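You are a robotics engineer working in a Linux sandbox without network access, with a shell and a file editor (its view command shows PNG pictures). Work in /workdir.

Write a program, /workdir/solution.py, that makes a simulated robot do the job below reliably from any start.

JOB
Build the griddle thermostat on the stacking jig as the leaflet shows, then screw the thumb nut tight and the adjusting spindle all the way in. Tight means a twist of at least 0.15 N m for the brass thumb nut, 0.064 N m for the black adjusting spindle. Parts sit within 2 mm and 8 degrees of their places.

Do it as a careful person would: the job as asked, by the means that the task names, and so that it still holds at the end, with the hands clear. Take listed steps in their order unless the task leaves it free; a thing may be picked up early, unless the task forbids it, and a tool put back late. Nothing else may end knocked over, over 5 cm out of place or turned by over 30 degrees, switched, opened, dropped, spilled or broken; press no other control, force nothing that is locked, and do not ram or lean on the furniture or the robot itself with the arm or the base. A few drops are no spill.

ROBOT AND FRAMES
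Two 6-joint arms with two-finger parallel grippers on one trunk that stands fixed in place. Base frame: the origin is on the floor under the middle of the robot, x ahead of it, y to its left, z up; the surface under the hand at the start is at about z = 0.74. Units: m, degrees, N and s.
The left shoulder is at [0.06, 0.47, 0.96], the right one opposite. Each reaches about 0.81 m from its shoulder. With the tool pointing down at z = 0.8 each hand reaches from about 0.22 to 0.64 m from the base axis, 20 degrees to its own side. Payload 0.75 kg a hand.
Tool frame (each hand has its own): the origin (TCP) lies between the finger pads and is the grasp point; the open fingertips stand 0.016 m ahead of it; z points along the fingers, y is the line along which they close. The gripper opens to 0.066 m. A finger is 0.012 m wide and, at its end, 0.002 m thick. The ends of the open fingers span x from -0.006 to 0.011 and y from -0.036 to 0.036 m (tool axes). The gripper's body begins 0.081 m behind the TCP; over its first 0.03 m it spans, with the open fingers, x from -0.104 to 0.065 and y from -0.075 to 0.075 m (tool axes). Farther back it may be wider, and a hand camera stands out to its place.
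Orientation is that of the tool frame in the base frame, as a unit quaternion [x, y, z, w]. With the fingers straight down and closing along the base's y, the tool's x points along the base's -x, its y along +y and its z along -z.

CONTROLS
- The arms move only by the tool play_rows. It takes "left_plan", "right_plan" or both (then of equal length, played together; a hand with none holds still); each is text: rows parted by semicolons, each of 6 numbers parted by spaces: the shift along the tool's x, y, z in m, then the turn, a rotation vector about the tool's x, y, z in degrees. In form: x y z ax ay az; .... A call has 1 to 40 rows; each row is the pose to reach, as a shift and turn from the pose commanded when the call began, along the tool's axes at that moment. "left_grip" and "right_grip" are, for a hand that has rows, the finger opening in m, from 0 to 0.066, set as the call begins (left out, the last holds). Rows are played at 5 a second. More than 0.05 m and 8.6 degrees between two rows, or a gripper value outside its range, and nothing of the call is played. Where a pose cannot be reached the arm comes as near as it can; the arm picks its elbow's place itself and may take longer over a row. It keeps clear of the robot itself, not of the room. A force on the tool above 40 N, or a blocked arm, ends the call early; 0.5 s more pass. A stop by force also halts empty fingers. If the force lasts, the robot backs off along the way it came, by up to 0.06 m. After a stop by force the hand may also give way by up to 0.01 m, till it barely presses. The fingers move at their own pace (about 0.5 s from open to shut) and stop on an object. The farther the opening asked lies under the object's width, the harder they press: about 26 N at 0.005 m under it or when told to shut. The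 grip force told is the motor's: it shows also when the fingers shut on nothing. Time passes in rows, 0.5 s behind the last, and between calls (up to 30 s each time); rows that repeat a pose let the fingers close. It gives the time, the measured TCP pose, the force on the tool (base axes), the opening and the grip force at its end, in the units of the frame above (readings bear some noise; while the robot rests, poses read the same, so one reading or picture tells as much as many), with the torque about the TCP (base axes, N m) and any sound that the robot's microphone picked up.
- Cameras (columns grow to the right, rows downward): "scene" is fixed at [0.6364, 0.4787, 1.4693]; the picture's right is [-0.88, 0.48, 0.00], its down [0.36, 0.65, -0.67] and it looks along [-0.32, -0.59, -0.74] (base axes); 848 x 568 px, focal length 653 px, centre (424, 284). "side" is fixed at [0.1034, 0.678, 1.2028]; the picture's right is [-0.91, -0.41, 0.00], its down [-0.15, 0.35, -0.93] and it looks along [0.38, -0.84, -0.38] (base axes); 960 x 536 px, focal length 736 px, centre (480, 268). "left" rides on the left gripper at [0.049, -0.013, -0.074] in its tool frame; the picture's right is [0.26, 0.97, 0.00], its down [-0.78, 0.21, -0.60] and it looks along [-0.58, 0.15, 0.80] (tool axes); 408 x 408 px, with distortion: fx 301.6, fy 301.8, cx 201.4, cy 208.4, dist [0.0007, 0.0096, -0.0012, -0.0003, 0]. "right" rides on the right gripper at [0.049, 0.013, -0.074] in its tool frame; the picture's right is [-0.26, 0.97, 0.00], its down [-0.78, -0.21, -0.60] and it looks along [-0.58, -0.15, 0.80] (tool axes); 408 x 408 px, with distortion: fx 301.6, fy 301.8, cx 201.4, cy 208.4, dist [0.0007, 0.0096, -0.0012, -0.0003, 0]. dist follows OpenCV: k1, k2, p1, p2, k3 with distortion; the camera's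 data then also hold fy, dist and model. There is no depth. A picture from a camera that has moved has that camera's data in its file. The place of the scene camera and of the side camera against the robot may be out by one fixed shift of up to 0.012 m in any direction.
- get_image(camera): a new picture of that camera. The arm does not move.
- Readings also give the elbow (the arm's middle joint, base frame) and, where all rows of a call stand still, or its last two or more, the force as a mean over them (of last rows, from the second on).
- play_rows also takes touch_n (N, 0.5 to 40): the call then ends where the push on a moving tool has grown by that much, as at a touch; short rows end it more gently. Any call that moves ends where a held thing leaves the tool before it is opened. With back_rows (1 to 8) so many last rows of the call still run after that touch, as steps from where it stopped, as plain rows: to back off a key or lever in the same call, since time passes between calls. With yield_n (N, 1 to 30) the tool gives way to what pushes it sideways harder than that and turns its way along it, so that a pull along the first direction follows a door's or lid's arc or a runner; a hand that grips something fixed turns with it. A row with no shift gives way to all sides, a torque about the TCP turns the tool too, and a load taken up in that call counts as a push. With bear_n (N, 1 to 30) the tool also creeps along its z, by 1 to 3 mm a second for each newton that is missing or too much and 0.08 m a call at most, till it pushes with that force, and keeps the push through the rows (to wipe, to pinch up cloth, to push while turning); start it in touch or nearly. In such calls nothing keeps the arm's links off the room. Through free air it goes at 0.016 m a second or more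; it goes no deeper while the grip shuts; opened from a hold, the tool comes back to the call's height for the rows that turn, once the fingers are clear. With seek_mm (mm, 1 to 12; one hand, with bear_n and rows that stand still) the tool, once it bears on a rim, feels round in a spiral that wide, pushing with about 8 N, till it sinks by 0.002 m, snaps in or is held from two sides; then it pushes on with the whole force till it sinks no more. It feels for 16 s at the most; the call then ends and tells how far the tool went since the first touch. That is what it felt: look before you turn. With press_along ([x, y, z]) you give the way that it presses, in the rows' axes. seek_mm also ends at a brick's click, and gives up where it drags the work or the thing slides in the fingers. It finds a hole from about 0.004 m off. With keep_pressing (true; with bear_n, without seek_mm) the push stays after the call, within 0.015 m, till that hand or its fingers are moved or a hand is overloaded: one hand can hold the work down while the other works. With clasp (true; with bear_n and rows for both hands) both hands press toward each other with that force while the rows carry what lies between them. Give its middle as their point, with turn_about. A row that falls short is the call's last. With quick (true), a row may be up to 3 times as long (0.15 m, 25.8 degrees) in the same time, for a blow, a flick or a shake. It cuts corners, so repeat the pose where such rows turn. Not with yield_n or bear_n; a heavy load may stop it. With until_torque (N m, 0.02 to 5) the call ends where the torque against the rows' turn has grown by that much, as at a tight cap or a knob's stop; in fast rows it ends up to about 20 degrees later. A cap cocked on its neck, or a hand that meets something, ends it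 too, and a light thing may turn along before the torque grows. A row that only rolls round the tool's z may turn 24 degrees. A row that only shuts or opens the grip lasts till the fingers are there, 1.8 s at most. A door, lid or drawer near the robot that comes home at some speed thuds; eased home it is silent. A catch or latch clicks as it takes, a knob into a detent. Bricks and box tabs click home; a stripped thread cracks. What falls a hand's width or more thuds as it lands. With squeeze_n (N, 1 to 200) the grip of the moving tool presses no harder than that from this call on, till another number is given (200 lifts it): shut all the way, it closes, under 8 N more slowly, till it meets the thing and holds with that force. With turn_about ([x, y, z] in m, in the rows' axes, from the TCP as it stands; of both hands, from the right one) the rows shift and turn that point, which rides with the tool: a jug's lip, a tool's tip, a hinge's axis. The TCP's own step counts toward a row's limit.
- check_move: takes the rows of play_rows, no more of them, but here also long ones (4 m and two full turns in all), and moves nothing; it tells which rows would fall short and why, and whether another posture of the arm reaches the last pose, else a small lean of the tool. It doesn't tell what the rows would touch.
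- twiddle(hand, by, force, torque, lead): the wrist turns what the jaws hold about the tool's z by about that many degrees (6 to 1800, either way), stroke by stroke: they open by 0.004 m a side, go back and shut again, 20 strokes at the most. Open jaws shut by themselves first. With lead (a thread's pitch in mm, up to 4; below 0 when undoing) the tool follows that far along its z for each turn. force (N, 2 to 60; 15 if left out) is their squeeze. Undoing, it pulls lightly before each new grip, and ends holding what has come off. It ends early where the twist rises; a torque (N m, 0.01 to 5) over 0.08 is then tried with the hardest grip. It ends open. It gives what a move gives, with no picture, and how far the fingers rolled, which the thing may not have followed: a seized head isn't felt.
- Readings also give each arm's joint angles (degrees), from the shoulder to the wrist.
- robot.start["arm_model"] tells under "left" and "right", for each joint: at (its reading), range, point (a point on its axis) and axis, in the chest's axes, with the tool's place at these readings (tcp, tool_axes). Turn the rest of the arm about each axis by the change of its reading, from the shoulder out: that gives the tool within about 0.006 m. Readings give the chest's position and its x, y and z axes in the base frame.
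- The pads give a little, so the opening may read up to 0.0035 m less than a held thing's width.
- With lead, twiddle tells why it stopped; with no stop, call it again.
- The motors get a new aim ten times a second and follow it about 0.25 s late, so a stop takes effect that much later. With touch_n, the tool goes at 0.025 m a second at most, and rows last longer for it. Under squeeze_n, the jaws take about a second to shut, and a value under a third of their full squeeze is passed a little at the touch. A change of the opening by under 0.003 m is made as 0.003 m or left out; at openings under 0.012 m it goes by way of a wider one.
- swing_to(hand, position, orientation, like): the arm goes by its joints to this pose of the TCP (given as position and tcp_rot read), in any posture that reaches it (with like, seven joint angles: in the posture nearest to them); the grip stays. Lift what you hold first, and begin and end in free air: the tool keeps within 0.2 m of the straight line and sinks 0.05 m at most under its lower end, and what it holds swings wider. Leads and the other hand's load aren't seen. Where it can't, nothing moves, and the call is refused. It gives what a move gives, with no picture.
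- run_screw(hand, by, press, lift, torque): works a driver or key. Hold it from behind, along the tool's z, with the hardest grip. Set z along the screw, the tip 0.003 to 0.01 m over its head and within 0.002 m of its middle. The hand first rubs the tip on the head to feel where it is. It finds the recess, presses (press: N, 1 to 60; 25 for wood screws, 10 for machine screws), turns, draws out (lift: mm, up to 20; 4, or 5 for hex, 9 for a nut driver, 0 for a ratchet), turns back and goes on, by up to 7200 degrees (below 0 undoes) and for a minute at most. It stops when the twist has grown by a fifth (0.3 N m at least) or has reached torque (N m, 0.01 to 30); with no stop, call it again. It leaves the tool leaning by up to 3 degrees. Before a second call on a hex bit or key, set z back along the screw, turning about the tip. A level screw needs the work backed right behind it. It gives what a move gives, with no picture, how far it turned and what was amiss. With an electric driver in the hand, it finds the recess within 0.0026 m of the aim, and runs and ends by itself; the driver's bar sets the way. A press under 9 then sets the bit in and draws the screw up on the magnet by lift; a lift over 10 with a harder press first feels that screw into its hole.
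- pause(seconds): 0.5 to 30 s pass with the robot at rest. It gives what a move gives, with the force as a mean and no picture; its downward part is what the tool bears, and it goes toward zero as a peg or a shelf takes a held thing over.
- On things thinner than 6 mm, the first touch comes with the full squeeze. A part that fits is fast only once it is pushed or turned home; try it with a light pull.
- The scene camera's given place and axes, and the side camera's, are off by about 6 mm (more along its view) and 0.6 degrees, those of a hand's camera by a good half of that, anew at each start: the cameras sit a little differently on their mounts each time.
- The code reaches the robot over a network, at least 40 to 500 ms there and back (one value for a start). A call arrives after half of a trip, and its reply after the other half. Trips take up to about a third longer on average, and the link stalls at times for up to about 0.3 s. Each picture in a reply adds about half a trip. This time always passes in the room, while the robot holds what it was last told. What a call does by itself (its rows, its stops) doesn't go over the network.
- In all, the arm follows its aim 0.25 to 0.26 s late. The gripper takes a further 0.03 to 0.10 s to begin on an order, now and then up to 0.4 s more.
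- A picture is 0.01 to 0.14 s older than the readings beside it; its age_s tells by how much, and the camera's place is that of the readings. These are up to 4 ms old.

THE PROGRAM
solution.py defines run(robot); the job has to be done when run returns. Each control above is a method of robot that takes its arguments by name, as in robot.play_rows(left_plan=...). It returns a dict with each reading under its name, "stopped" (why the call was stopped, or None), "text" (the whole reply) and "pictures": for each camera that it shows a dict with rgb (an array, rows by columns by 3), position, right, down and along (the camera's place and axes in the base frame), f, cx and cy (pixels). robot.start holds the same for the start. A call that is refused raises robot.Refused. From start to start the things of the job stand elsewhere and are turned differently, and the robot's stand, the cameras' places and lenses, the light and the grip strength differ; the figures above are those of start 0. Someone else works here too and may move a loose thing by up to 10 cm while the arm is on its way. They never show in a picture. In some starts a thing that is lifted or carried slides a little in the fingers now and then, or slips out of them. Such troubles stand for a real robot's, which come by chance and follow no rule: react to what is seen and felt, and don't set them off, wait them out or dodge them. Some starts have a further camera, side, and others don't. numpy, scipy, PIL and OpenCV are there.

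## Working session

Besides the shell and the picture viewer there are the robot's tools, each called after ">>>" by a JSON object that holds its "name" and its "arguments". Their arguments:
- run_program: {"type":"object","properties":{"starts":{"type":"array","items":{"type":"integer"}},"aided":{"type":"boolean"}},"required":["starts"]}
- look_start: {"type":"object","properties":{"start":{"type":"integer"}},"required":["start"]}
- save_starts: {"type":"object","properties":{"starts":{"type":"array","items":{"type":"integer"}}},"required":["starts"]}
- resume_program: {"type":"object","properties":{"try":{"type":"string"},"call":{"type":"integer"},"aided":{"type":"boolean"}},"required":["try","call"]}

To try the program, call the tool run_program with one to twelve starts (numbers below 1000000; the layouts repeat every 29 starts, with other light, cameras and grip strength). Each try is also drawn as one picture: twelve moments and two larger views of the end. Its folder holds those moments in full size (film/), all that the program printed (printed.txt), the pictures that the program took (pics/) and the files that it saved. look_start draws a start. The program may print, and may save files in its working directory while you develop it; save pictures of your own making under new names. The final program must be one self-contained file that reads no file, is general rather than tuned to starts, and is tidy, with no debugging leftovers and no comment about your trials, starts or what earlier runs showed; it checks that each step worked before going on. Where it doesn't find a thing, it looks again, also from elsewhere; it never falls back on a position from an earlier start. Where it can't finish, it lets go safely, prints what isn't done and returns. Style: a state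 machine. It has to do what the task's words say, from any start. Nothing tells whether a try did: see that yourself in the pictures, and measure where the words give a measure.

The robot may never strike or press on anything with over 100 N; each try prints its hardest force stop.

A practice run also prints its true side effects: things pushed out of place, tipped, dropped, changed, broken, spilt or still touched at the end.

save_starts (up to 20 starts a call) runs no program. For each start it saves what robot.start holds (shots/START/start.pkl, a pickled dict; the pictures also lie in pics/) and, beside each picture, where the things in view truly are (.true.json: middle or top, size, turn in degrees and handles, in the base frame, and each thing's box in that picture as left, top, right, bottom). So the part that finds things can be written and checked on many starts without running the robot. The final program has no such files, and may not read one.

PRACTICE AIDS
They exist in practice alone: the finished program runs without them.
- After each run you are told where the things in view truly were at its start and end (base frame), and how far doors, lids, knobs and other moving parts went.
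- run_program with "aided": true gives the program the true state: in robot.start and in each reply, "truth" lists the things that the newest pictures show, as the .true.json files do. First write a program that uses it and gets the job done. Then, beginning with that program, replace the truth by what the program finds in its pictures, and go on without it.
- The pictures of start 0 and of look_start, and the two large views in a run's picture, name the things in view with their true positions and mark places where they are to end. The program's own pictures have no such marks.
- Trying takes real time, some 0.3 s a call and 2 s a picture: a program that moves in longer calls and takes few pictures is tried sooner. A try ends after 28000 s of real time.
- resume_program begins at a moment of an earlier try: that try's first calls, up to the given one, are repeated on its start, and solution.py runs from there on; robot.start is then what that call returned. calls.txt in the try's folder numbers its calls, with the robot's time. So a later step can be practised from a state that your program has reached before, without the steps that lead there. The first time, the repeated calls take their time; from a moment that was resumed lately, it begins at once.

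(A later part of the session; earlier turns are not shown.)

```bash
cd /workdir && cat src/d_things.py src/e_belief.py
```

```text
# ---------------------------------------------------------------- the parts and fixtures (mm)

STEEL, BRASS, COPPER, WHITE, BROWN, BLACK, CREAM, BLUED, TABLE = range(9)


def screws(x0, x1, y, z):
    return [Rod(7.4, (z - 1, z + 0.1), at=(x, side * (y - 7))) for x in (x0 + 7, x1 - 7) for side in (-1, 1)]


def pin(d, height, cone, at):
    return [Rod(d, (0, height), STEEL, at), Rod((d, 2), (height, height + cone), STEEL, at)]


def strip(x0, x1, thick, stuff):
    return [Block((x0, x1), (-8, 8), (0, thick), stuff), Rod(20, (0, thick), stuff)]


def spring(tail, contact, stuff):
    return Shape(strip(0, 50, 1.1, stuff) + [Block((tail, 0), (-5, 5), (0, 1.1), stuff),
                                             Block((tail, tail + 1.1), (-5, 5), (1.1, 11), stuff),
                                             Rod(7, contact, STEEL, (44, 0))], [Rod(12.4, (0, 1.1))])


def finger(side):
    def y(*span):
        return sorted(0.4 + side * v for v in span)
    return Shape([Block((-22.6, 19.5), y(6, 26.5), (-40, 16), BLACK, top=((-1.5, 8.3), y(0, 1.5)))], step=1.5)


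def finger_root(side):
    return Shape([Block((-24, 27), sorted((side * 9, side * 70)), (-70, -42), BLACK,
                        top=((-24, 25), sorted((side * 6, side * 70))))], step=12)


SHAPES = {
    'jig': Shape([Block((-46, 78), (-29, 29), (-14, 0), STEEL)] + pin(5, 5.6, 2, (-22, 0))
                 + pin(6, 22.5, 3, (26, -11.6)) + pin(6, 22.5, 3, (26, 11.6)), marks=screws(-46, 78, 29, 0), step=2),
    'rack': Shape([Block((-62, 62), (-68, 68), (0, 8), CREAM), Block((-27, -21), (-54, 54), (8, 17), CREAM),
                   Block((11, 17), (-54, 54), (8, 17), CREAM)], marks=screws(-62, 62, 68, 8), step=2.5),
    'tray': Shape([Block((-70, 70), (-50, 50), (0, 8), CREAM), Block((-21, -15), (-40, -12), (8, 17), CREAM),
                   Block((25, 31), (-40, -12), (8, 17), CREAM), Rod(5.2, (8, 16), CREAM, (-38, 22)),
                   Rod(14, (8, 30), CREAM, (32, 22))], [Rod(7, (8, 30), at=(32, 22))],
                  marks=screws(-70, 70, 50, 8), step=2.5),
    'leaflet': Shape([Block((-210, 210), (-96, 96), (0, 265), WHITE, top=((-210, 210), (50, 54)))], step=12),
    'platform': Shape([Block((-200, 180), (-640, 640), (770, 833), BLACK)], step=40),
    'bracket': Shape(strip(-30, 62, 2.5, STEEL) + [Rod(6, (2.5, 43), STEEL), Rod((6, 4.4), (43, 44), STEEL),
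                                                   Block((59.5, 62), (-12, 12), (0, 30.1), STEEL),
                                                   Block((59.5, 62), (-12, -8.6), (30.1, 35), STEEL),
                                                   Block((59.5, 62), (8.6, 12), (30.1, 35), STEEL)],
                     [Rod(5.6, (0, 2.5), at=(-22, 0))]),
    'bimetal': Shape(strip(0, 50, 1.2, BLUED) + [Rod(7, (1.2, 9), WHITE, (44, 0))], [Rod(6.4, (0, 1.2))]),
    'brass': spring(-35, (1.1, 4.8), BRASS),
    'copper': spring(-26, (-3.8, 0), COPPER),
    'bridge': Shape(strip(0, 66, 2.4, STEEL) + [Rod(14.6, (2.4, 11.6), BRASS, (44, 0))],
                    [Rod(6.7, (0, 2.4)), Rod(6, (0, 11.6), at=(44, 0))]),
    'tube': Shape([Rod(11.8, (0, 26), BROWN)], [Rod(6.4, (0, 26))]),
    'ring': Shape([Rod(22, (0, 8), WHITE)], [Rod(12.3, (0, 8))]),
    'nut': Shape([Rod(13, (0, 3), BRASS), Rod(23.6, (3, 13), BRASS)], [Rod(6.9, (0, 13))]),
    'spindle': Shape([Rod(4.8, (0, 5), WHITE), Rod(5.2, (5, 18), STEEL), Rod(11, (18, 24), STEEL),
                      Rod(25, (24, 36), BLACK)]),
}
FIXTURES, STRIPS = ('jig', 'rack', 'tray'), ('bimetal', 'brass', 'copper', 'bridge')
ROUND, TWO_ENDED = ('tube', 'ring', 'nut', 'spindle'), ('tube', 'ring')
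FINGERS = {side: (finger(side), finger_root(side)) for side in (-1, 1)}


def resting(kind, pitch, roll=0):
    R = rot_y(pitch * DEG) @ rot_x(roll * DEG)
    return pose([0, 0, TABLE_Z - (SHAPES[kind].P @ R[2]).min()], R)


RESTS = {kind: [resting(kind, *np.atleast_1d(turn)) for turn in turns] for kind, turns in {
    'jig': (0,), 'rack': (0,), 'tray': (0,), 'leaflet': (0,), 'bracket': (0, (-2, 90), (-2, -90)),
    'bimetal': (0, 188.8), 'brass': (0, 175.6), 'copper': (-3.3, 172.5), 'bridge': (0, 191.1, (2, 98), (2, -98)),
    'tube': (0, 90), 'ring': (0, 90), 'nut': (0, 180, 90), 'spindle': (67, 180)}.items()}


def rest_like(kind, T):
    """The pose of rest on the table that is most nearly the same way up as T."""
    if kind in ROUND:
        up = abs(T[2, 2]) if kind in TWO_ENDED else T[2, 2]
        return min(RESTS[kind], key=lambda R: abs(np.arccos(np.clip(up, -1, 1)) - tilt_of(R)))
    return max(RESTS[kind], key=lambda R: R[2, :3] @ T[2, :3])
# ---------------------------------------------------------------- what is believed of arms and things

def spread_of(shift, turn):
    """Six standard deviations from mm and degrees, each given as one number or as three."""
    return np.r_[np.broadcast_to(shift, 3) * MM, np.broadcast_to(turn, 3) * DEG]


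def lever(arm):
    """Carries a nudge over to a point that lies this far from its centre."""
    A = np.eye(6)
    A[:3, 3:] = -skew(arm)
    return A


def both(R):
    return np.kron(np.eye(2), R)


class Thing:
    """A part or fixture. Its pose is kept in the base frame, or in the tool frame while it is held."""

    def __init__(self, kind, T):
        self.kind, self.shape = kind, SHAPES[kind]
        self.own, self.holder, self.at, self.fixed = T, None, None, kind not in GRIPS

    @property
    def T(self):
        return self.holder.tool @ self.own if self.holder else self.own

    @property
    def ground(self):
        """Whether loose parts may lie on it."""
        return self.fixed and self.kind != 'leaflet'

    def state(self):
        return self.own

    def set(self, state, d):
        self.own = nudged(state, d)


class Belief:
    """One Gaussian over the errors of both arms and the poses of all things, fed with pictures."""

    SLOTS = 18
    TRACE_NOISE = np.diag(spread_of(0.08, 0.12) ** 2)

    def __init__(self, arms):
        self.arms, self.things = arms, []
        self.P = np.eye(len(arms) * 24 + self.SLOTS * 6)
        self.first = np.ones(len(self.P))
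        for k, arm in enumerate(arms):
            arm.at = np.arange(24) + 24 * k
            self.reset(arm.at, arm.DOUBT)
            arm.belief = self

    def reset(self, at, sigma):
        self.P[at], self.P[:, at] = 0, 0
        self.P[at, at] = self.first[at] = sigma ** 2

    def soften(self):
        """Forgets most of what the pictures told, so that they can be fitted once more."""
        self.P = np.linalg.inv(0.1 * np.linalg.inv(self.P) + np.diag(0.9 / self.first))

    def add(self, thing, sigma):
        used = {t.at[0] for t in self.things}
        thing.at = np.arange(6) + next(k for k in range(48, len(self.P), 6) if k not in used)
        self.things.append(thing)
        self.reset(thing.at, sigma)
        return thing

    def drop(self, thing):
        self.things.remove(thing)
        self.reset(thing.at, np.ones(6))

    def put(self, thing, T, sigma, holder=None, on=None):
        """Sets a thing's pose anew: held in a hand, resting on another thing, or alone."""
        thing.own, thing.holder = T, holder
        self.reset(thing.at, sigma)
        if on is not None:
            A = lever(T[:3, 3] - on.T[:3, 3])
            self.P[thing.at] += A @ self.P[on.at]
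            self.P[:, thing.at] += self.P[:, on.at] @ A.T

    def loosen(self, thing, sigma):
        self.P[thing.at, thing.at] += sigma ** 2

    def fade(self, at, keep, sigma):
        self.P[at] *= keep
        self.P[:, at] *= keep
        self.P[at, at] += (1 - keep ** 2) * sigma ** 2

    def effect(self, thing, holder, point):
        """How the unknowns nudge a thing, or the hand that holds it, about a point."""
        A = np.zeros((6, len(self.P)))
        if holder:
            A[:, holder.at] = holder.effect(point)
        if thing:
            A[:, thing.at] = lever(point - thing.T[:3, 3]) @ both(holder.tool[:3, :3] if holder else np.eye(3))
        return A

    def bodies(self):
        """All that may show in a picture: shape, pose, thing and holder."""
        found = [(t.shape, t.T, t, t.holder) for t in self.things]
        for arm in self.arms:
            for side, shapes in FINGERS.items():
                found += [(s, arm.finger_pose(side), None, arm) for s in shapes]
        return found

    def traces(self, view, arm):
        bodies = self.bodies()
        eye = view.T[:3, 3]
        near = [k for k, (shape, T, _, _) in enumerate(bodies)
                if unit(apply(T, shape.centre) - eye) @ view.T[:3, 2]
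                > np.cos(0.8 + np.arcsin(min(1, shape.reach / norm(apply(T, shape.centre) - eye))))]
        found = []
        for k in near:
            shape, T, thing, holder = bodies[k]
            if norm(T[:3, 3] - eye) > 0.45 or shape.step > 0.01:
                continue
            trace = Trace(view, shape, T, [bodies[j][:2] for j in near if j != k])
            if thing is None:
                trace.weight = 1.0 * ((trace.own[:, 2] > -0.022) & (norm(trace.own_out) > 0))
            if np.count_nonzero(trace.weight > 0.5) >= 6:
                trace.body, trace.thing, trace.centre = k, thing, trace.P.mean(0)
                trace.A = self.effect(thing, holder, trace.centre) - arm.camera_effect(trace.centre, len(self.P))
                found.append(trace)
        return found

    def align(self, view, arm, thing, T):
        """Takes in, roughly, that a picture shows a thing at this pose as reckoned from the view's."""
        centre = apply(thing.T, thing.shape.centre)
        seen = arm.camera @ inv(view.T) @ T
        sideways = np.linalg.svd([centre - arm.camera[:3, 3]])[2][1:]
        pick = np.r_[np.c_[sideways, np.zeros((2, 3))], [[0, 0, 0, 0, 0, 1]]]
        A = pick @ (self.effect(thing, None, centre) - arm.camera_effect(centre, len(self.P)))
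        to_centre = pose(thing.shape.centre)
        gain = self.P @ A.T @ np.linalg.inv(A @ self.P @ A.T + np.diag([2 * MM, 2 * MM, DEG]) ** 2)
        d = gain @ pick @ gap(seen @ to_centre, thing.T @ to_centre)
        self.P = self.P - gain @ A @ self.P
        for node in self.arms + self.things:
            node.set(node.state(), d[node.at])

    def observe(self, view, arm):
        """Fits all that shows in a hand camera's picture. Gives each thing's match (0 to 1)."""
        states, P = [n.state() for n in self.arms + self.things], self.P
        matches = self.fit(view, arm, states)
        if max((match for thing, match in matches.items() if thing.kind in FIXTURES), default=1) < 0.42:
            P[arm.at[18:], arm.at[18:]] += spread_of(3, 0.3) ** 2
            self.P = P
            matches = self.fit(view, arm, states)
        view.forget()
        return matches

    def fit(self, view, arm, states):
        nodes = self.arms + self.things

        def move_to(d):
            for node, state in zip(nodes, states):
                node.set(state, d[node.at])
            view.T = arm.camera

        move_to(np.zeros(len(self.P)))
        d = self.first_guess(view, arm, move_to)
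        traces = self.traces(view, arm)
        matches = {}
        for _ in range(2):
            d, H = self.settle(traces, d, move_to)
            matches.update({t.thing: t.quality for t in traces if t.thing})
            poor = [t for t in traces if t.quality < 0.3]
            if not poor:
                break
            traces = [t for t in traces if t not in poor]
        P = np.linalg.inv(H)
        self.P = (P + P.T) / 2
        return matches

    def first_guess(self, view, arm, move_to):
        """Slides each outline over the picture as far as it may be off, the largest first."""
        P, d = self.P.copy(), np.zeros(len(self.P))
        traces = self.traces(view, arm)
        for trace in sorted(traces, key=lambda t: (t.thing is not None, -t.weight.sum())):
            C = (trace.centre - view.T[:3, 3]) @ view.T[:3, :3]
            A = np.c_[np.eye(2), -C[:2] / C[2]] @ view.T[:3, :3].T @ trace.A[:3] * view.f / C[2]
            doubt = np.sqrt(np.linalg.eigvalsh(A @ P @ A.T)[1])
            if doubt < 2:
                continue
            trace.place(self.bodies()[trace.body][1])
            shift, match = best_shift(trace, int(min(3 * doubt, 55)), doubt)
            if match > 0.25:
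                gain = P @ A.T @ np.linalg.inv(A @ P @ A.T + np.eye(2) * (1 + doubt / 15) ** 2)
                d, P = d + gain @ shift, P - gain @ A @ P
                move_to(d)
        self.guess = P
        return d

    def settle(self, traces, d, move_to):
        prior = np.linalg.inv(self.P)
        for t in traces:
            J = t.jacobian(t.centre)
            t.first = np.clip(1.5 * np.sqrt(np.mean(np.sum(J @ (t.A @ self.guess @ t.A.T) * J, 1))), 1.2, 6)
        for share in np.linspace(0, 1, 8):
            H, g = prior.copy(), -prior @ d
            bodies = self.bodies()
            for t in traces:
                t.place(bodies[t.body][1])
                spread = t.first * (0.8 / t.first) ** share
                offset, weight = t.measure(spread)
                J = t.jacobian(t.centre)
                weighted = J.T * (weight * 0.3 / spread ** 2)
                damp = np.linalg.inv(np.eye(6) + weighted @ J @ self.TRACE_NOISE)
                H += t.A.T @ damp @ weighted @ J @ t.A
                g += t.A.T @ damp @ weighted @ offset
                t.quality = t.match @ t.weight / t.weight.sum()
            d = d + np.linalg.solve(H, g)
            move_to(d)
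        return d, H
```

```bash
cd /workdir && cat src/j_job.py
```

```text
# ---------------------------------------------------------------- the job

class Step:
    """One step of the leaflet. In mm on the jig: the part's seat, the mouth it must find, and the highest thing under it."""

    def __init__(self, kind, seat, mouth, top=44, along=0, lead=0):
        self.kind, self.seat, self.mouth, self.top = kind, seat * MM, mouth * MM, top * MM
        self.along, self.lead = along * MM, np.array([lead * MM, 0, 0])


class Thread:
    """How a part is screwed: its height when home and the fingertips' height on it (mm), squeeze (N) and twist (N m)."""

    def __init__(self, home, hold, squeeze, twist):
        self.home, self.hold, self.squeeze, self.twist, self.pitch = home * MM, hold, squeeze, twist, MM


STEPS = (Step('bracket', 0, 5.6, 25.5, lead=-22), Step('bimetal', 2.5, 44), Step('tube', 3.7, 44),
         Step('ring', 3.7, 29.7), Step('brass', 11.7, 29.7), Step('ring', 12.8, 29.7), Step('copper', 20.8, 29.7),
         Step('ring', 21.9, 29.7), Step('bridge', 30.1, 44), Step('nut', 38.6, 44),
         Step('spindle', 31, 41.7, 41.7, along=44))
THREADS = {'nut': Thread(32.6, 6.5, 28, 0.2), 'spindle': Thread(24.6, 28.5, 12, 0.1)}
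JIG_ROOM = Block((-44, 76), (-27, 27), (0, 80), None)


class Job:
    """The state machine. Each state is a method that gives the next state."""

    def __init__(self, robot):
        self.bench, self.refused = Bench(robot), robot.Refused
        self.belief, self.things, self.arms = self.bench.belief, self.bench.things, self.bench.arms
        self.steps, self.visits, self.shunned, self.passed, self.fumbles = list(STEPS), {}, [], [], 0
        self.part = self.carry = self.arm = None
        self.stalled = False

    def run(self):
        state = self.start
        while state:
            key = len(self.steps), state.__name__
            self.visits[key] = self.visits.get(key, 0) + 1
            if self.visits[key] > PATIENCE.get(state.__name__, 10):
                state = self.give_up
            try:
                state = self.enter(state)
            except (Stuck, self.refused) as trouble:
                print('%s: %s' % (state.__name__, trouble))
                state = {self.give_up: self.finish, self.finish: None}.get(state, self.recover)

    def enter(self, state):
        return state()

    # What the states go by.

    def loose(self):
        return [t for t in self.things if not t.fixed]

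    def step_of(self, part):
        return next(s for s in self.steps if s.kind == part.kind)

    def seat(self, step, height=None):
        """The pose of a step's part on the stack, on its seat or at another height."""
        jig = self.bench.known('jig')[0].T
        brackets = [t.T for t in self.bench.known('bracket') if t.fixed]
        base = brackets[0] if brackets else jig
        guides = apply(jig, [0.026, 0, 0]) - base[:3, 3]
        yaw = np.arctan2(guides[1], guides[0]) if step.kind in STRIPS[:3] else yaw_of(base)
        T = pose([*base[:2, 3], jig[2, 3]], rot_z(yaw)) @ pose([step.along, 0, step.seat if height is None else height])
        if step.kind == 'spindle':
            for bridge in (t for t in self.bench.known('bridge') if t.fixed):
                T[:2, 3] = apply(bridge.T, [step.along, 0, 0])[:2]
        return T

    def tool_for(self, height):
        """The tool's pose that brings the held part to this height over the jig, turned as planned."""
        spin = pose(self.spin[:3, 3] * [1, 1, 0] + UP * self.spin[2, 3] * (self.spin[2, 2] < 0), self.spin[:3, :3])
        return self.seat(self.steps[0], height) @ spin @ inv(self.part.own)

    def height_of_part(self):
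        """The height over the jig of the part's underside at its hole, whichever way up it is."""
        middle = self.part.shape.centre * UP if self.part.kind in TWO_ENDED else 0 * UP
        return apply(self.part.T, middle)[2] - middle[2] - self.bench.known('jig')[0].T[2, 3]

    def on_jig(self, part):
        return JIG_ROOM.depth(apply(inv(self.bench.known('jig')[0].T) @ part.T, part.shape.P)).min() < 0

    def over_seat(self):
        """Whether the part is the next one of the stack and is at least on its way down to its seat."""
        step = self.steps[0]
        return (self.part.kind == step.kind and self.height_of_part() < step.top + 0.004
                and norm(self.part.T[:2, 3] - self.seat(step)[:2, 3]) < 0.005)

    def seated(self):
        part, step = self.part, self.steps[0]
        return (self.over_seat() and self.height_of_part() < step.seat + 3.5 * MM
                and (part.T[2, 2] > 0.9 or part.kind in TWO_ENDED and part.T[2, 2] < -0.9)
                and (part.kind in ROUND or abs(gap(part.T, self.seat(step))[5]) < 7 * DEG))

    def gripping(self):
        return self.arm.opening > self.width - min(5 * MM, self.width / 2) or self.width < 3 * MM

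    def watch(self):
        if not self.gripping() or self.bench.watch(self.part) < 0.25:
            raise Stuck('the %s is not in the hand as it should be' % self.part.kind)

    def take_hold(self, arm, width):
        """Shuts the jaws on the part, which they draw to their middle."""
        self.arm, self.width, self.misses = arm, width, 0
        arm.jaws(0, squeeze_n=200)
        own = inv(arm.tool) @ self.part.T
        own[1, 3] -= apply(own @ self.grip.T, TIP)[1] - TIP[1]
        self.belief.put(self.part, own, spread_of((1, 0.5, 1), (3, 4, 2)), holder=arm)

    def let_go(self, T, sigma):
        self.arm.jaws(self.width + RELEASE_PLAY)
        self.belief.put(self.part, T, sigma)
        self.bench.rise(self.arm)

    def tie_to_stack(self, height=None):
        """Takes the part to be on the stack, on its seat or at this height."""
        brackets = [t for t in self.bench.known('bracket') if t.fixed]
        sigma = spread_of(0.3, (0.5, 0.5, 0.01 if self.part.kind in ROUND else 2))
        self.belief.put(self.part, self.seat(self.steps[0], height), sigma, on=(brackets or self.bench.known('jig'))[0])
        for bracket in brackets:
            self.belief.loosen(bracket, spread_of((0.3, 0.3, 0), (0, 0, 0.5)))

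    def leave_on_stack(self):
        self.let_go(self.part.T, spread_of(1, 2))
        self.tie_to_stack()

    def set_down(self, place):
        arm, part = self.arm, self.part
        self.bench.travel(arm, self.bench.over(arm, place @ inv(part.own)))
        self.bench.watch(part)
        for height in (12, 4, -1):
            arm.glide(shifted(place, UP * height * MM) @ inv(part.own), 0.004)
        self.let_go(shifted(place, (part.T[:3, 3] - place[:3, 3]) * [1, 1, 0]), spread_of((1, 1, 0.3), (0.5, 0.5, 2)))

    def close_in(self, arm, goal, away):
        """Brings the open hand to a pose that goes with the part's, looking on the way. False if it does not show."""
        for distance in (0.04, 0.014):
            arm.glide(shifted(goal(), away * distance))
            if self.bench.look(arm).get(self.part, 0) < 0.35:
                return False
        arm.glide(shifted(goal(), away * 0.004), 0.004)
        for _ in range(3):
            arm.glide(shifted(goal(), away * -0.0003), 0.002)
            miss = gap(arm.tool, goal())[:3]
            if norm(cross(miss, away)) < 1.2 * MM and -1.5 * MM < miss @ away < 0.7 * MM:
                break
        return True

    # The states.

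    def start(self):
        for arm in self.arms:
            arm.anchor(arm.q)
        return self.survey_fixtures

    def survey_fixtures(self):
        """Finds the jig, the holders and the leaflet, and learns from them how far the arms' readings are off."""
        bench = self.bench
        for thing in list(self.things):
            self.belief.drop(thing)
        self.shots = bench.sweep()
        if not bench.find_jig(self.shots):
            return self.survey_fixtures
        bench.calibrate(self.shots, afresh=True)
        bench.find(['leaflet'], self.shots, -1)
        bench.seek(['tray', 'rack'], self.shots, 0.35, 2)
        bench.gauge_stretch()
        bench.calibrate(self.shots, afresh=True)
        return self.survey_parts

    def survey_parts(self):
        bench = self.bench
        for part in self.loose():
            self.belief.drop(part)
        shots, self.shots = self.shots, []
        if not shots:
            shots = bench.sweep()
            bench.calibrate(shots)
        for holder in bench.known('tray') + bench.known('rack'):
            more = [shot for view in ((5, 0), (25, 45)) for shot in bench.shoot(holder.T[:3, 3], 0.21, *view)]
            bench.calibrate(more)
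            shots += more
        bench.seek([s.kind for s in self.steps], shots, 0.5, 5)
        bench.calibrate(shots, afresh=len(self.steps) == len(STEPS))
        return self.choose

    def choose(self):
        """Picks the part to move next: one that lies on the jig, or else the next step's."""
        if not self.steps:
            return self.finish
        loose = [t for t in self.loose() if t not in self.passed]
        wanted = [t for t in loose if t.kind == self.steps[0].kind]
        if not wanted:
            return self.survey_parts

        def crowding(part):
            return norm(apply(part.T, part.shape.P[::8])[:, None] - cloud_of(
                [t for t in self.things if t is not part], part.T[:3, 3], 1)[::3]).min()

        self.part = next(filter(self.on_jig, loose), None) or max(wanted, key=crowding)
        return self.locate

    def locate(self):
        self.part = self.bench.find_again(self.part)
        if not self.part:
            return self.survey_parts
        if not self.seated():
            return self.plan
        self.tie_to_stack(self.height_of_part() if self.part.kind in THREADS else None)
        return self.accept

    def plan(self):
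        step = self.step_of(self.part)
        self.carry = plan_carry(self.arms, self.part, self.seat(step), self.things, step is self.steps[0], self.shunned)
        return self.pick if self.carry and self.fumbles < 3 else self.push

    def push(self):
        """Pushes a part that cannot be taken where it lies into the open."""
        push, self.fumbles = plan_push(self.arms, self.part, self.things, self.bench.random), 0
        if push is None:
            return self.pick if self.carry else self.pass_over
        arm, start, end = push.arm, push.start @ push.grip.T, push.to @ push.grip.T
        self.bench.travel(arm, self.bench.over(arm, shifted(start, 0.03 * UP)), 0)
        for height in (0.03, 0.008):
            arm.glide(shifted(start, height * UP))
            self.bench.look(arm)
        for T in (start, end):
            arm.glide(T, 0.003, touch_n=20)
        self.belief.put(self.part, shifted(self.part.T, 0.8 * (end - start)[:3, 3]), spread_of(10, 20))
        self.bench.rise(arm)
        return self.locate

    def pass_over(self):
        """Leaves a part where it is for now."""
        self.passed.append(self.part)
        return self.choose

    def pick(self):
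        arm, part, self.grip = self.carry.arm, self.part, self.carry.grip
        self.arm, self.source = arm, self.carry.start
        if part.kind in ROUND:
            self.belief.put(part, self.carry.start, spread_of((1, 1, 0.15), 0.2) if abs(part.T[2, 2]) > 0.999
                            else spread_of(1, 2))
        self.belief.loosen(part, spread_of((1.5, 1.5, 0), (0, 0, 2 * (abs(part.T[2, 2]) < 0.999 or part.kind not in ROUND))))
        self.bench.travel(arm, self.bench.over(arm, shifted(part.T @ self.grip.T, 0.04 * UP)), self.grip.width + PICK_PLAY)
        if not self.close_in(arm, lambda: part.T @ self.grip.T, UP):
            return self.locate
        self.shunned.append(self.grip)
        self.fumbles += 1
        self.take_hold(arm, self.grip.width)
        if self.gripping():
            arm.glide(shifted(arm.tool, 0.03 * UP), 0.006)
        self.watch()
        self.shunned.pop()
        self.fumbles = 0
        return self.hand_over if self.carry.route == 'hand' else self.route

    def hand_over(self):
        """Passes the part to the other hand, which takes it from its upper side."""
        giver, taker, part, width = self.arm, self.bench.other(self.arm), self.part, self.width
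        self.grip, air = plan_handover(taker, part, width, self.seat(self.step_of(part)), self.things)
        if self.grip is None:
            return self.route
        self.bench.travel(giver, air @ inv(part.own))
        self.watch()
        self.bench.swing(taker, part.T @ self.grip.T @ pose([0, 0, -0.07]), self.grip.width + PICK_PLAY)
        self.bench.look(taker)
        if not self.close_in(taker, lambda: part.T @ self.grip.T, -taker.tool[:3, 2]):
            taker.glide(taker.tool @ pose([0, 0, -0.06]))
            return self.hand_over
        self.take_hold(taker, self.grip.width)
        giver.jaws(width + PICK_PLAY)
        giver.glide(giver.tool @ pose([0, 0, -0.07]))
        self.bench.park(giver)
        self.watch()
        return self.route

    def route(self):
        """Decides, from how the part lies in the hand, whether it can go on the stack or must be laid down."""
        step = self.step_of(self.part)
        direct = step is self.steps[0] and self.misses < 2
        self.carry = plan_placing(self.arms, self.part, self.width, self.seat(step), self.things, direct)
        if self.carry is None:
            return self.put_back
        self.spin = inv(self.seat(step)) @ self.carry.to
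        return self.thread if self.carry.route == 'goal' else self.lay_down

    def lay_down(self):
        self.set_down(self.carry.to)
        return self.choose

    def put_back(self):
        self.shunned.append(self.grip)
        self.set_down(self.source)
        return self.choose

    def thread(self):
        """Brings the part over the stack and feels it onto the stud, the tube, the pin or into the boss."""
        arm, part, step = self.arm, self.part, self.steps[0]
        self.bench.travel(arm, self.bench.over(arm, self.tool_for(step.top + 0.025)))
        for height in (0.025, 0.008):
            arm.glide(self.tool_for(step.top + height))
            self.watch()
        for attempt in range(9):
            arm.glide(self.tool_for(step.mouth + 0.003 + 0.002 * (part.kind == 'bracket')), 0.004)
            self.watch()
            aside = (0.5 + 0.4 * self.misses) * MM * (attempt > 2) * rot_z(attempt * 2.4)[:, 0]
            if self.dip(apply(self.seat(step, step.mouth), step.lead) + aside):
                return self.lower
        return self.back_off

    def back_off(self):
        """Lifts the part off the stack after a try that failed, and looks at it against other ground."""
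        self.misses += 1
        self.bench.hold_aside(self.arm)
        self.misses += self.bench.watch(self.part) < 0.25
        return self.route

    def dip(self, mouth):
        """Lines the part up by the finest joints and lowers it by the shoulder alone. True if it went past the mouth."""
        arm, part = self.arm, self.part
        lead = self.steps[0].lead + (2 * part.shape.centre if self.spin[2, 2] < 0 else 0)
        for trims_left in range(5, -1, -1):
            point = apply(part.T, lead)
            J = arm.effect(point)[:3, :6]
            third = max((2, 3, 4), key=lambda k: abs(np.linalg.det(J[:, [0, 1, k]])) * (0.2 if k == 2 else 1))
            J = J[:, [0, 1, third]]
            turn = np.linalg.solve(J, mouth - point)
            miss, height = (np.abs(turn) * norm(J.T))[::2], point[2] - mouth[2]
            if not trims_left or miss.max() < 0.45 * MM and height > 0.3 * MM:
                break
            q = arm.q.copy()
            q[[0, third]] += turn[::2] * (miss > 0.3 * MM)
            height += J[2, ::2] @ turn[::2]
            if height < 0.8 * MM:
                q[1] += (2.5 * MM - height) / J[2, 1]
            arm.follow([q])
        q = arm.q.copy()
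        q[1] -= (height + 4.5 * MM) / J[2, 1]
        arm.follow(np.linspace(arm.q, q, 5)[1:], rest=False)
        if apply(part.T, lead)[2] < mouth[2] - 1.7 * MM:
            self.watch()
        return apply(part.T, lead)[2] < mouth[2] - 1.7 * MM

    def lower(self):
        """Takes the part down to its seat, rocks it where it hangs, and lets go of it there or well on its way."""
        arm, step = self.arm, self.steps[0]
        target = step.seat + self.spin[2, 3] - (2 * self.part.shape.centre[2] if self.spin[2, 2] < 0 else 0)
        hangs = 0
        while hangs < 3 and self.height_of_part() > target + (1.2 + 1.5 * hangs) * MM:
            height = self.height_of_part()
            T = self.tool_for(max(height - 0.007, target - 0.0025))
            for yaw in (hangs, -hangs, 0) if hangs else (0,):
                arm.glide(turned_about(T, self.seat(step)[:3, 3], rot_z(1.5 * yaw * DEG)), 0.003, rest=False)
            if self.height_of_part() > max(height - 2 * MM, target + 1.2 * MM):
                hangs += 1
                self.watch()
        self.watch()
        if self.height_of_part() > step.mouth - (7 if step.kind == 'spindle' else 2.5) * MM:
            return self.back_off
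        self.leave_on_stack()
        return self.check

    def check(self):
        """Looks from two sides whether the part sits on the stack as it should. If not, it is sought."""
        arm, part = self.arm, self.part
        self.belief.loosen(part, spread_of((0.2, 0.2, 2.5), (3, 3, 0)))
        signs = [self.bench.presence(part, arm.view(), arm)]
        for turn in (30, -30):
            signs += [self.bench.presence(part, shot.view, arm)
                      for shot in self.bench.shoot(part.T[:3, 3], 0.15, 40, turn, arms=[arm])]
            if np.mean(signs[-2:]) > 0.4 and self.seated():
                return self.accept
        return self.locate

    def accept(self):
        """Counts the part to the stack, and goes on to the next step unless it is still to be screwed."""
        self.part.fixed, thread = True, THREADS.get(self.part.kind)
        if thread and not (self.stalled and self.height_of_part() < thread.home + 1.2 * MM):
            return self.screw
        self.steps.pop(0)
        self.part, self.passed, self.stalled = None, [], False
        return self.choose

    def screw(self):
        """Brings the open hand round the nut or the spindle, at the start of its arc."""
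        part, thread = self.part, THREADS[self.part.kind]
        self.strokes = Strokes(self.arms, part.kind, self.seat(self.steps[0], thread.home), thread.hold,
                               [t for t in self.things if t is not part])
        self.arm = arm = self.strokes.arm
        self.turns, self.heights, self.gently, self.stalled = 0.0, [], False, False
        self.bench.travel(arm, self.bench.over(arm, shifted(self.along_arc()[0], 0.04 * UP)), self.strokes.opening)
        return self.stroke if self.close_in(arm, lambda: self.along_arc()[0], UP) else self.check

    def along_arc(self, sink=0.0):
        return self.strokes.tools(self.seat(self.steps[0], self.height_of_part() - sink)[:3, 3])

    def stroke(self):
        """Turns the part by one arc and goes back with open jaws.

        A long stroke ends where the part resists. Near home the strokes are short and go on while the fingers slip,
        so that their squeeze sets the twist.
        """
        arm, part, thread = self.arm, self.part, THREADS[self.part.kind]
        short, self.gently = self.gently or self.height_of_part() < thread.home + 0.5 * MM, False
        try:
            arm.follow(arm.path_through(self.along_arc(0.0015)[1:8 if short else None]), 0, wait=6, rest=False,
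                       squeeze_n=thread.squeeze, **({} if short else {'until_torque': thread.twist}))
        except Stuck as stop:
            if 'torque' not in str(stop):
                raise
            self.gently = True
        tools = self.along_arc()
        here = np.abs(arm.joints_for(tools) - arm.q).sum(1).argmin()
        arm.follow(arm.path_through(tools[here::-1]), self.strokes.opening, wait=4, rest=False)
        turns = (self.strokes.arc[0] - self.strokes.arc[here]) / (2 * np.pi)
        self.turns += turns
        part.own = shifted(part.own, -UP * np.clip(self.height_of_part() - thread.home, 0, turns * thread.pitch))
        self.belief.loosen(part, spread_of((0.05, 0.05, 0.4), (0.2, 0.2, 0)))
        return self.judge

    def judge(self):
        """Looks how far down the part is, to tell when it no longer follows the fingers. The first turn doesn't count."""
        if self.bench.look(self.arm).get(self.part, 0) < 0.3:
            raise Stuck('the %s does not show' % self.part.kind)
        height = self.height_of_part()
        self.heights.append((self.turns, height))
        idle = self.turns - max([1] + [turns for turns, was in self.heights if was > height + 0.35 * MM])
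        self.gently |= idle > 0.85
        if idle < 1.35:
            return self.stroke
        self.stalled = True
        self.bench.rise(self.arm)
        return self.check

    def recover(self):
        """After a move that went wrong: goes on with the part if it is still held, or else looks for it."""
        part, arm = self.part, self.arm
        if part and part.holder:
            arm = self.arm = part.holder
            seen = self.gripping() and self.bench.watch(part) > 0.25
            inside = self.over_seat() and self.height_of_part() < self.steps[0].mouth - 2.5 * MM
            if seen or self.gripping() and self.on_jig(part) and not inside:
                return self.lower if inside else self.back_off
            if self.over_seat():
                self.leave_on_stack()
                return self.check
            self.let_go(part.T, spread_of(3, 10))
        elif part and part.fixed:
            arm.jaws(GRIPS[part.kind][0].width + PICK_PLAY)
        for arm in self.arms:
            self.bench.rise(arm)
        if part and part.fixed:
            return self.check
        return self.choose if self.bench.known('jig') else self.survey_fixtures

    def give_up(self):
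        """Says what is not done, and puts a part that is still in a hand back where it was taken."""
        print('Not done:', ', '.join(step.kind for step in self.steps))
        if self.part and self.part.holder:
            self.set_down(self.source)
        return self.finish

    def finish(self):
        for arm in self.arms:
            self.bench.park(arm)
        return None


PATIENCE = {'survey_fixtures': 3, 'survey_parts': 4, 'choose': 20, 'locate': 15, 'stroke': 150, 'judge': 150}


def run(robot):
    Job(robot).run()
```

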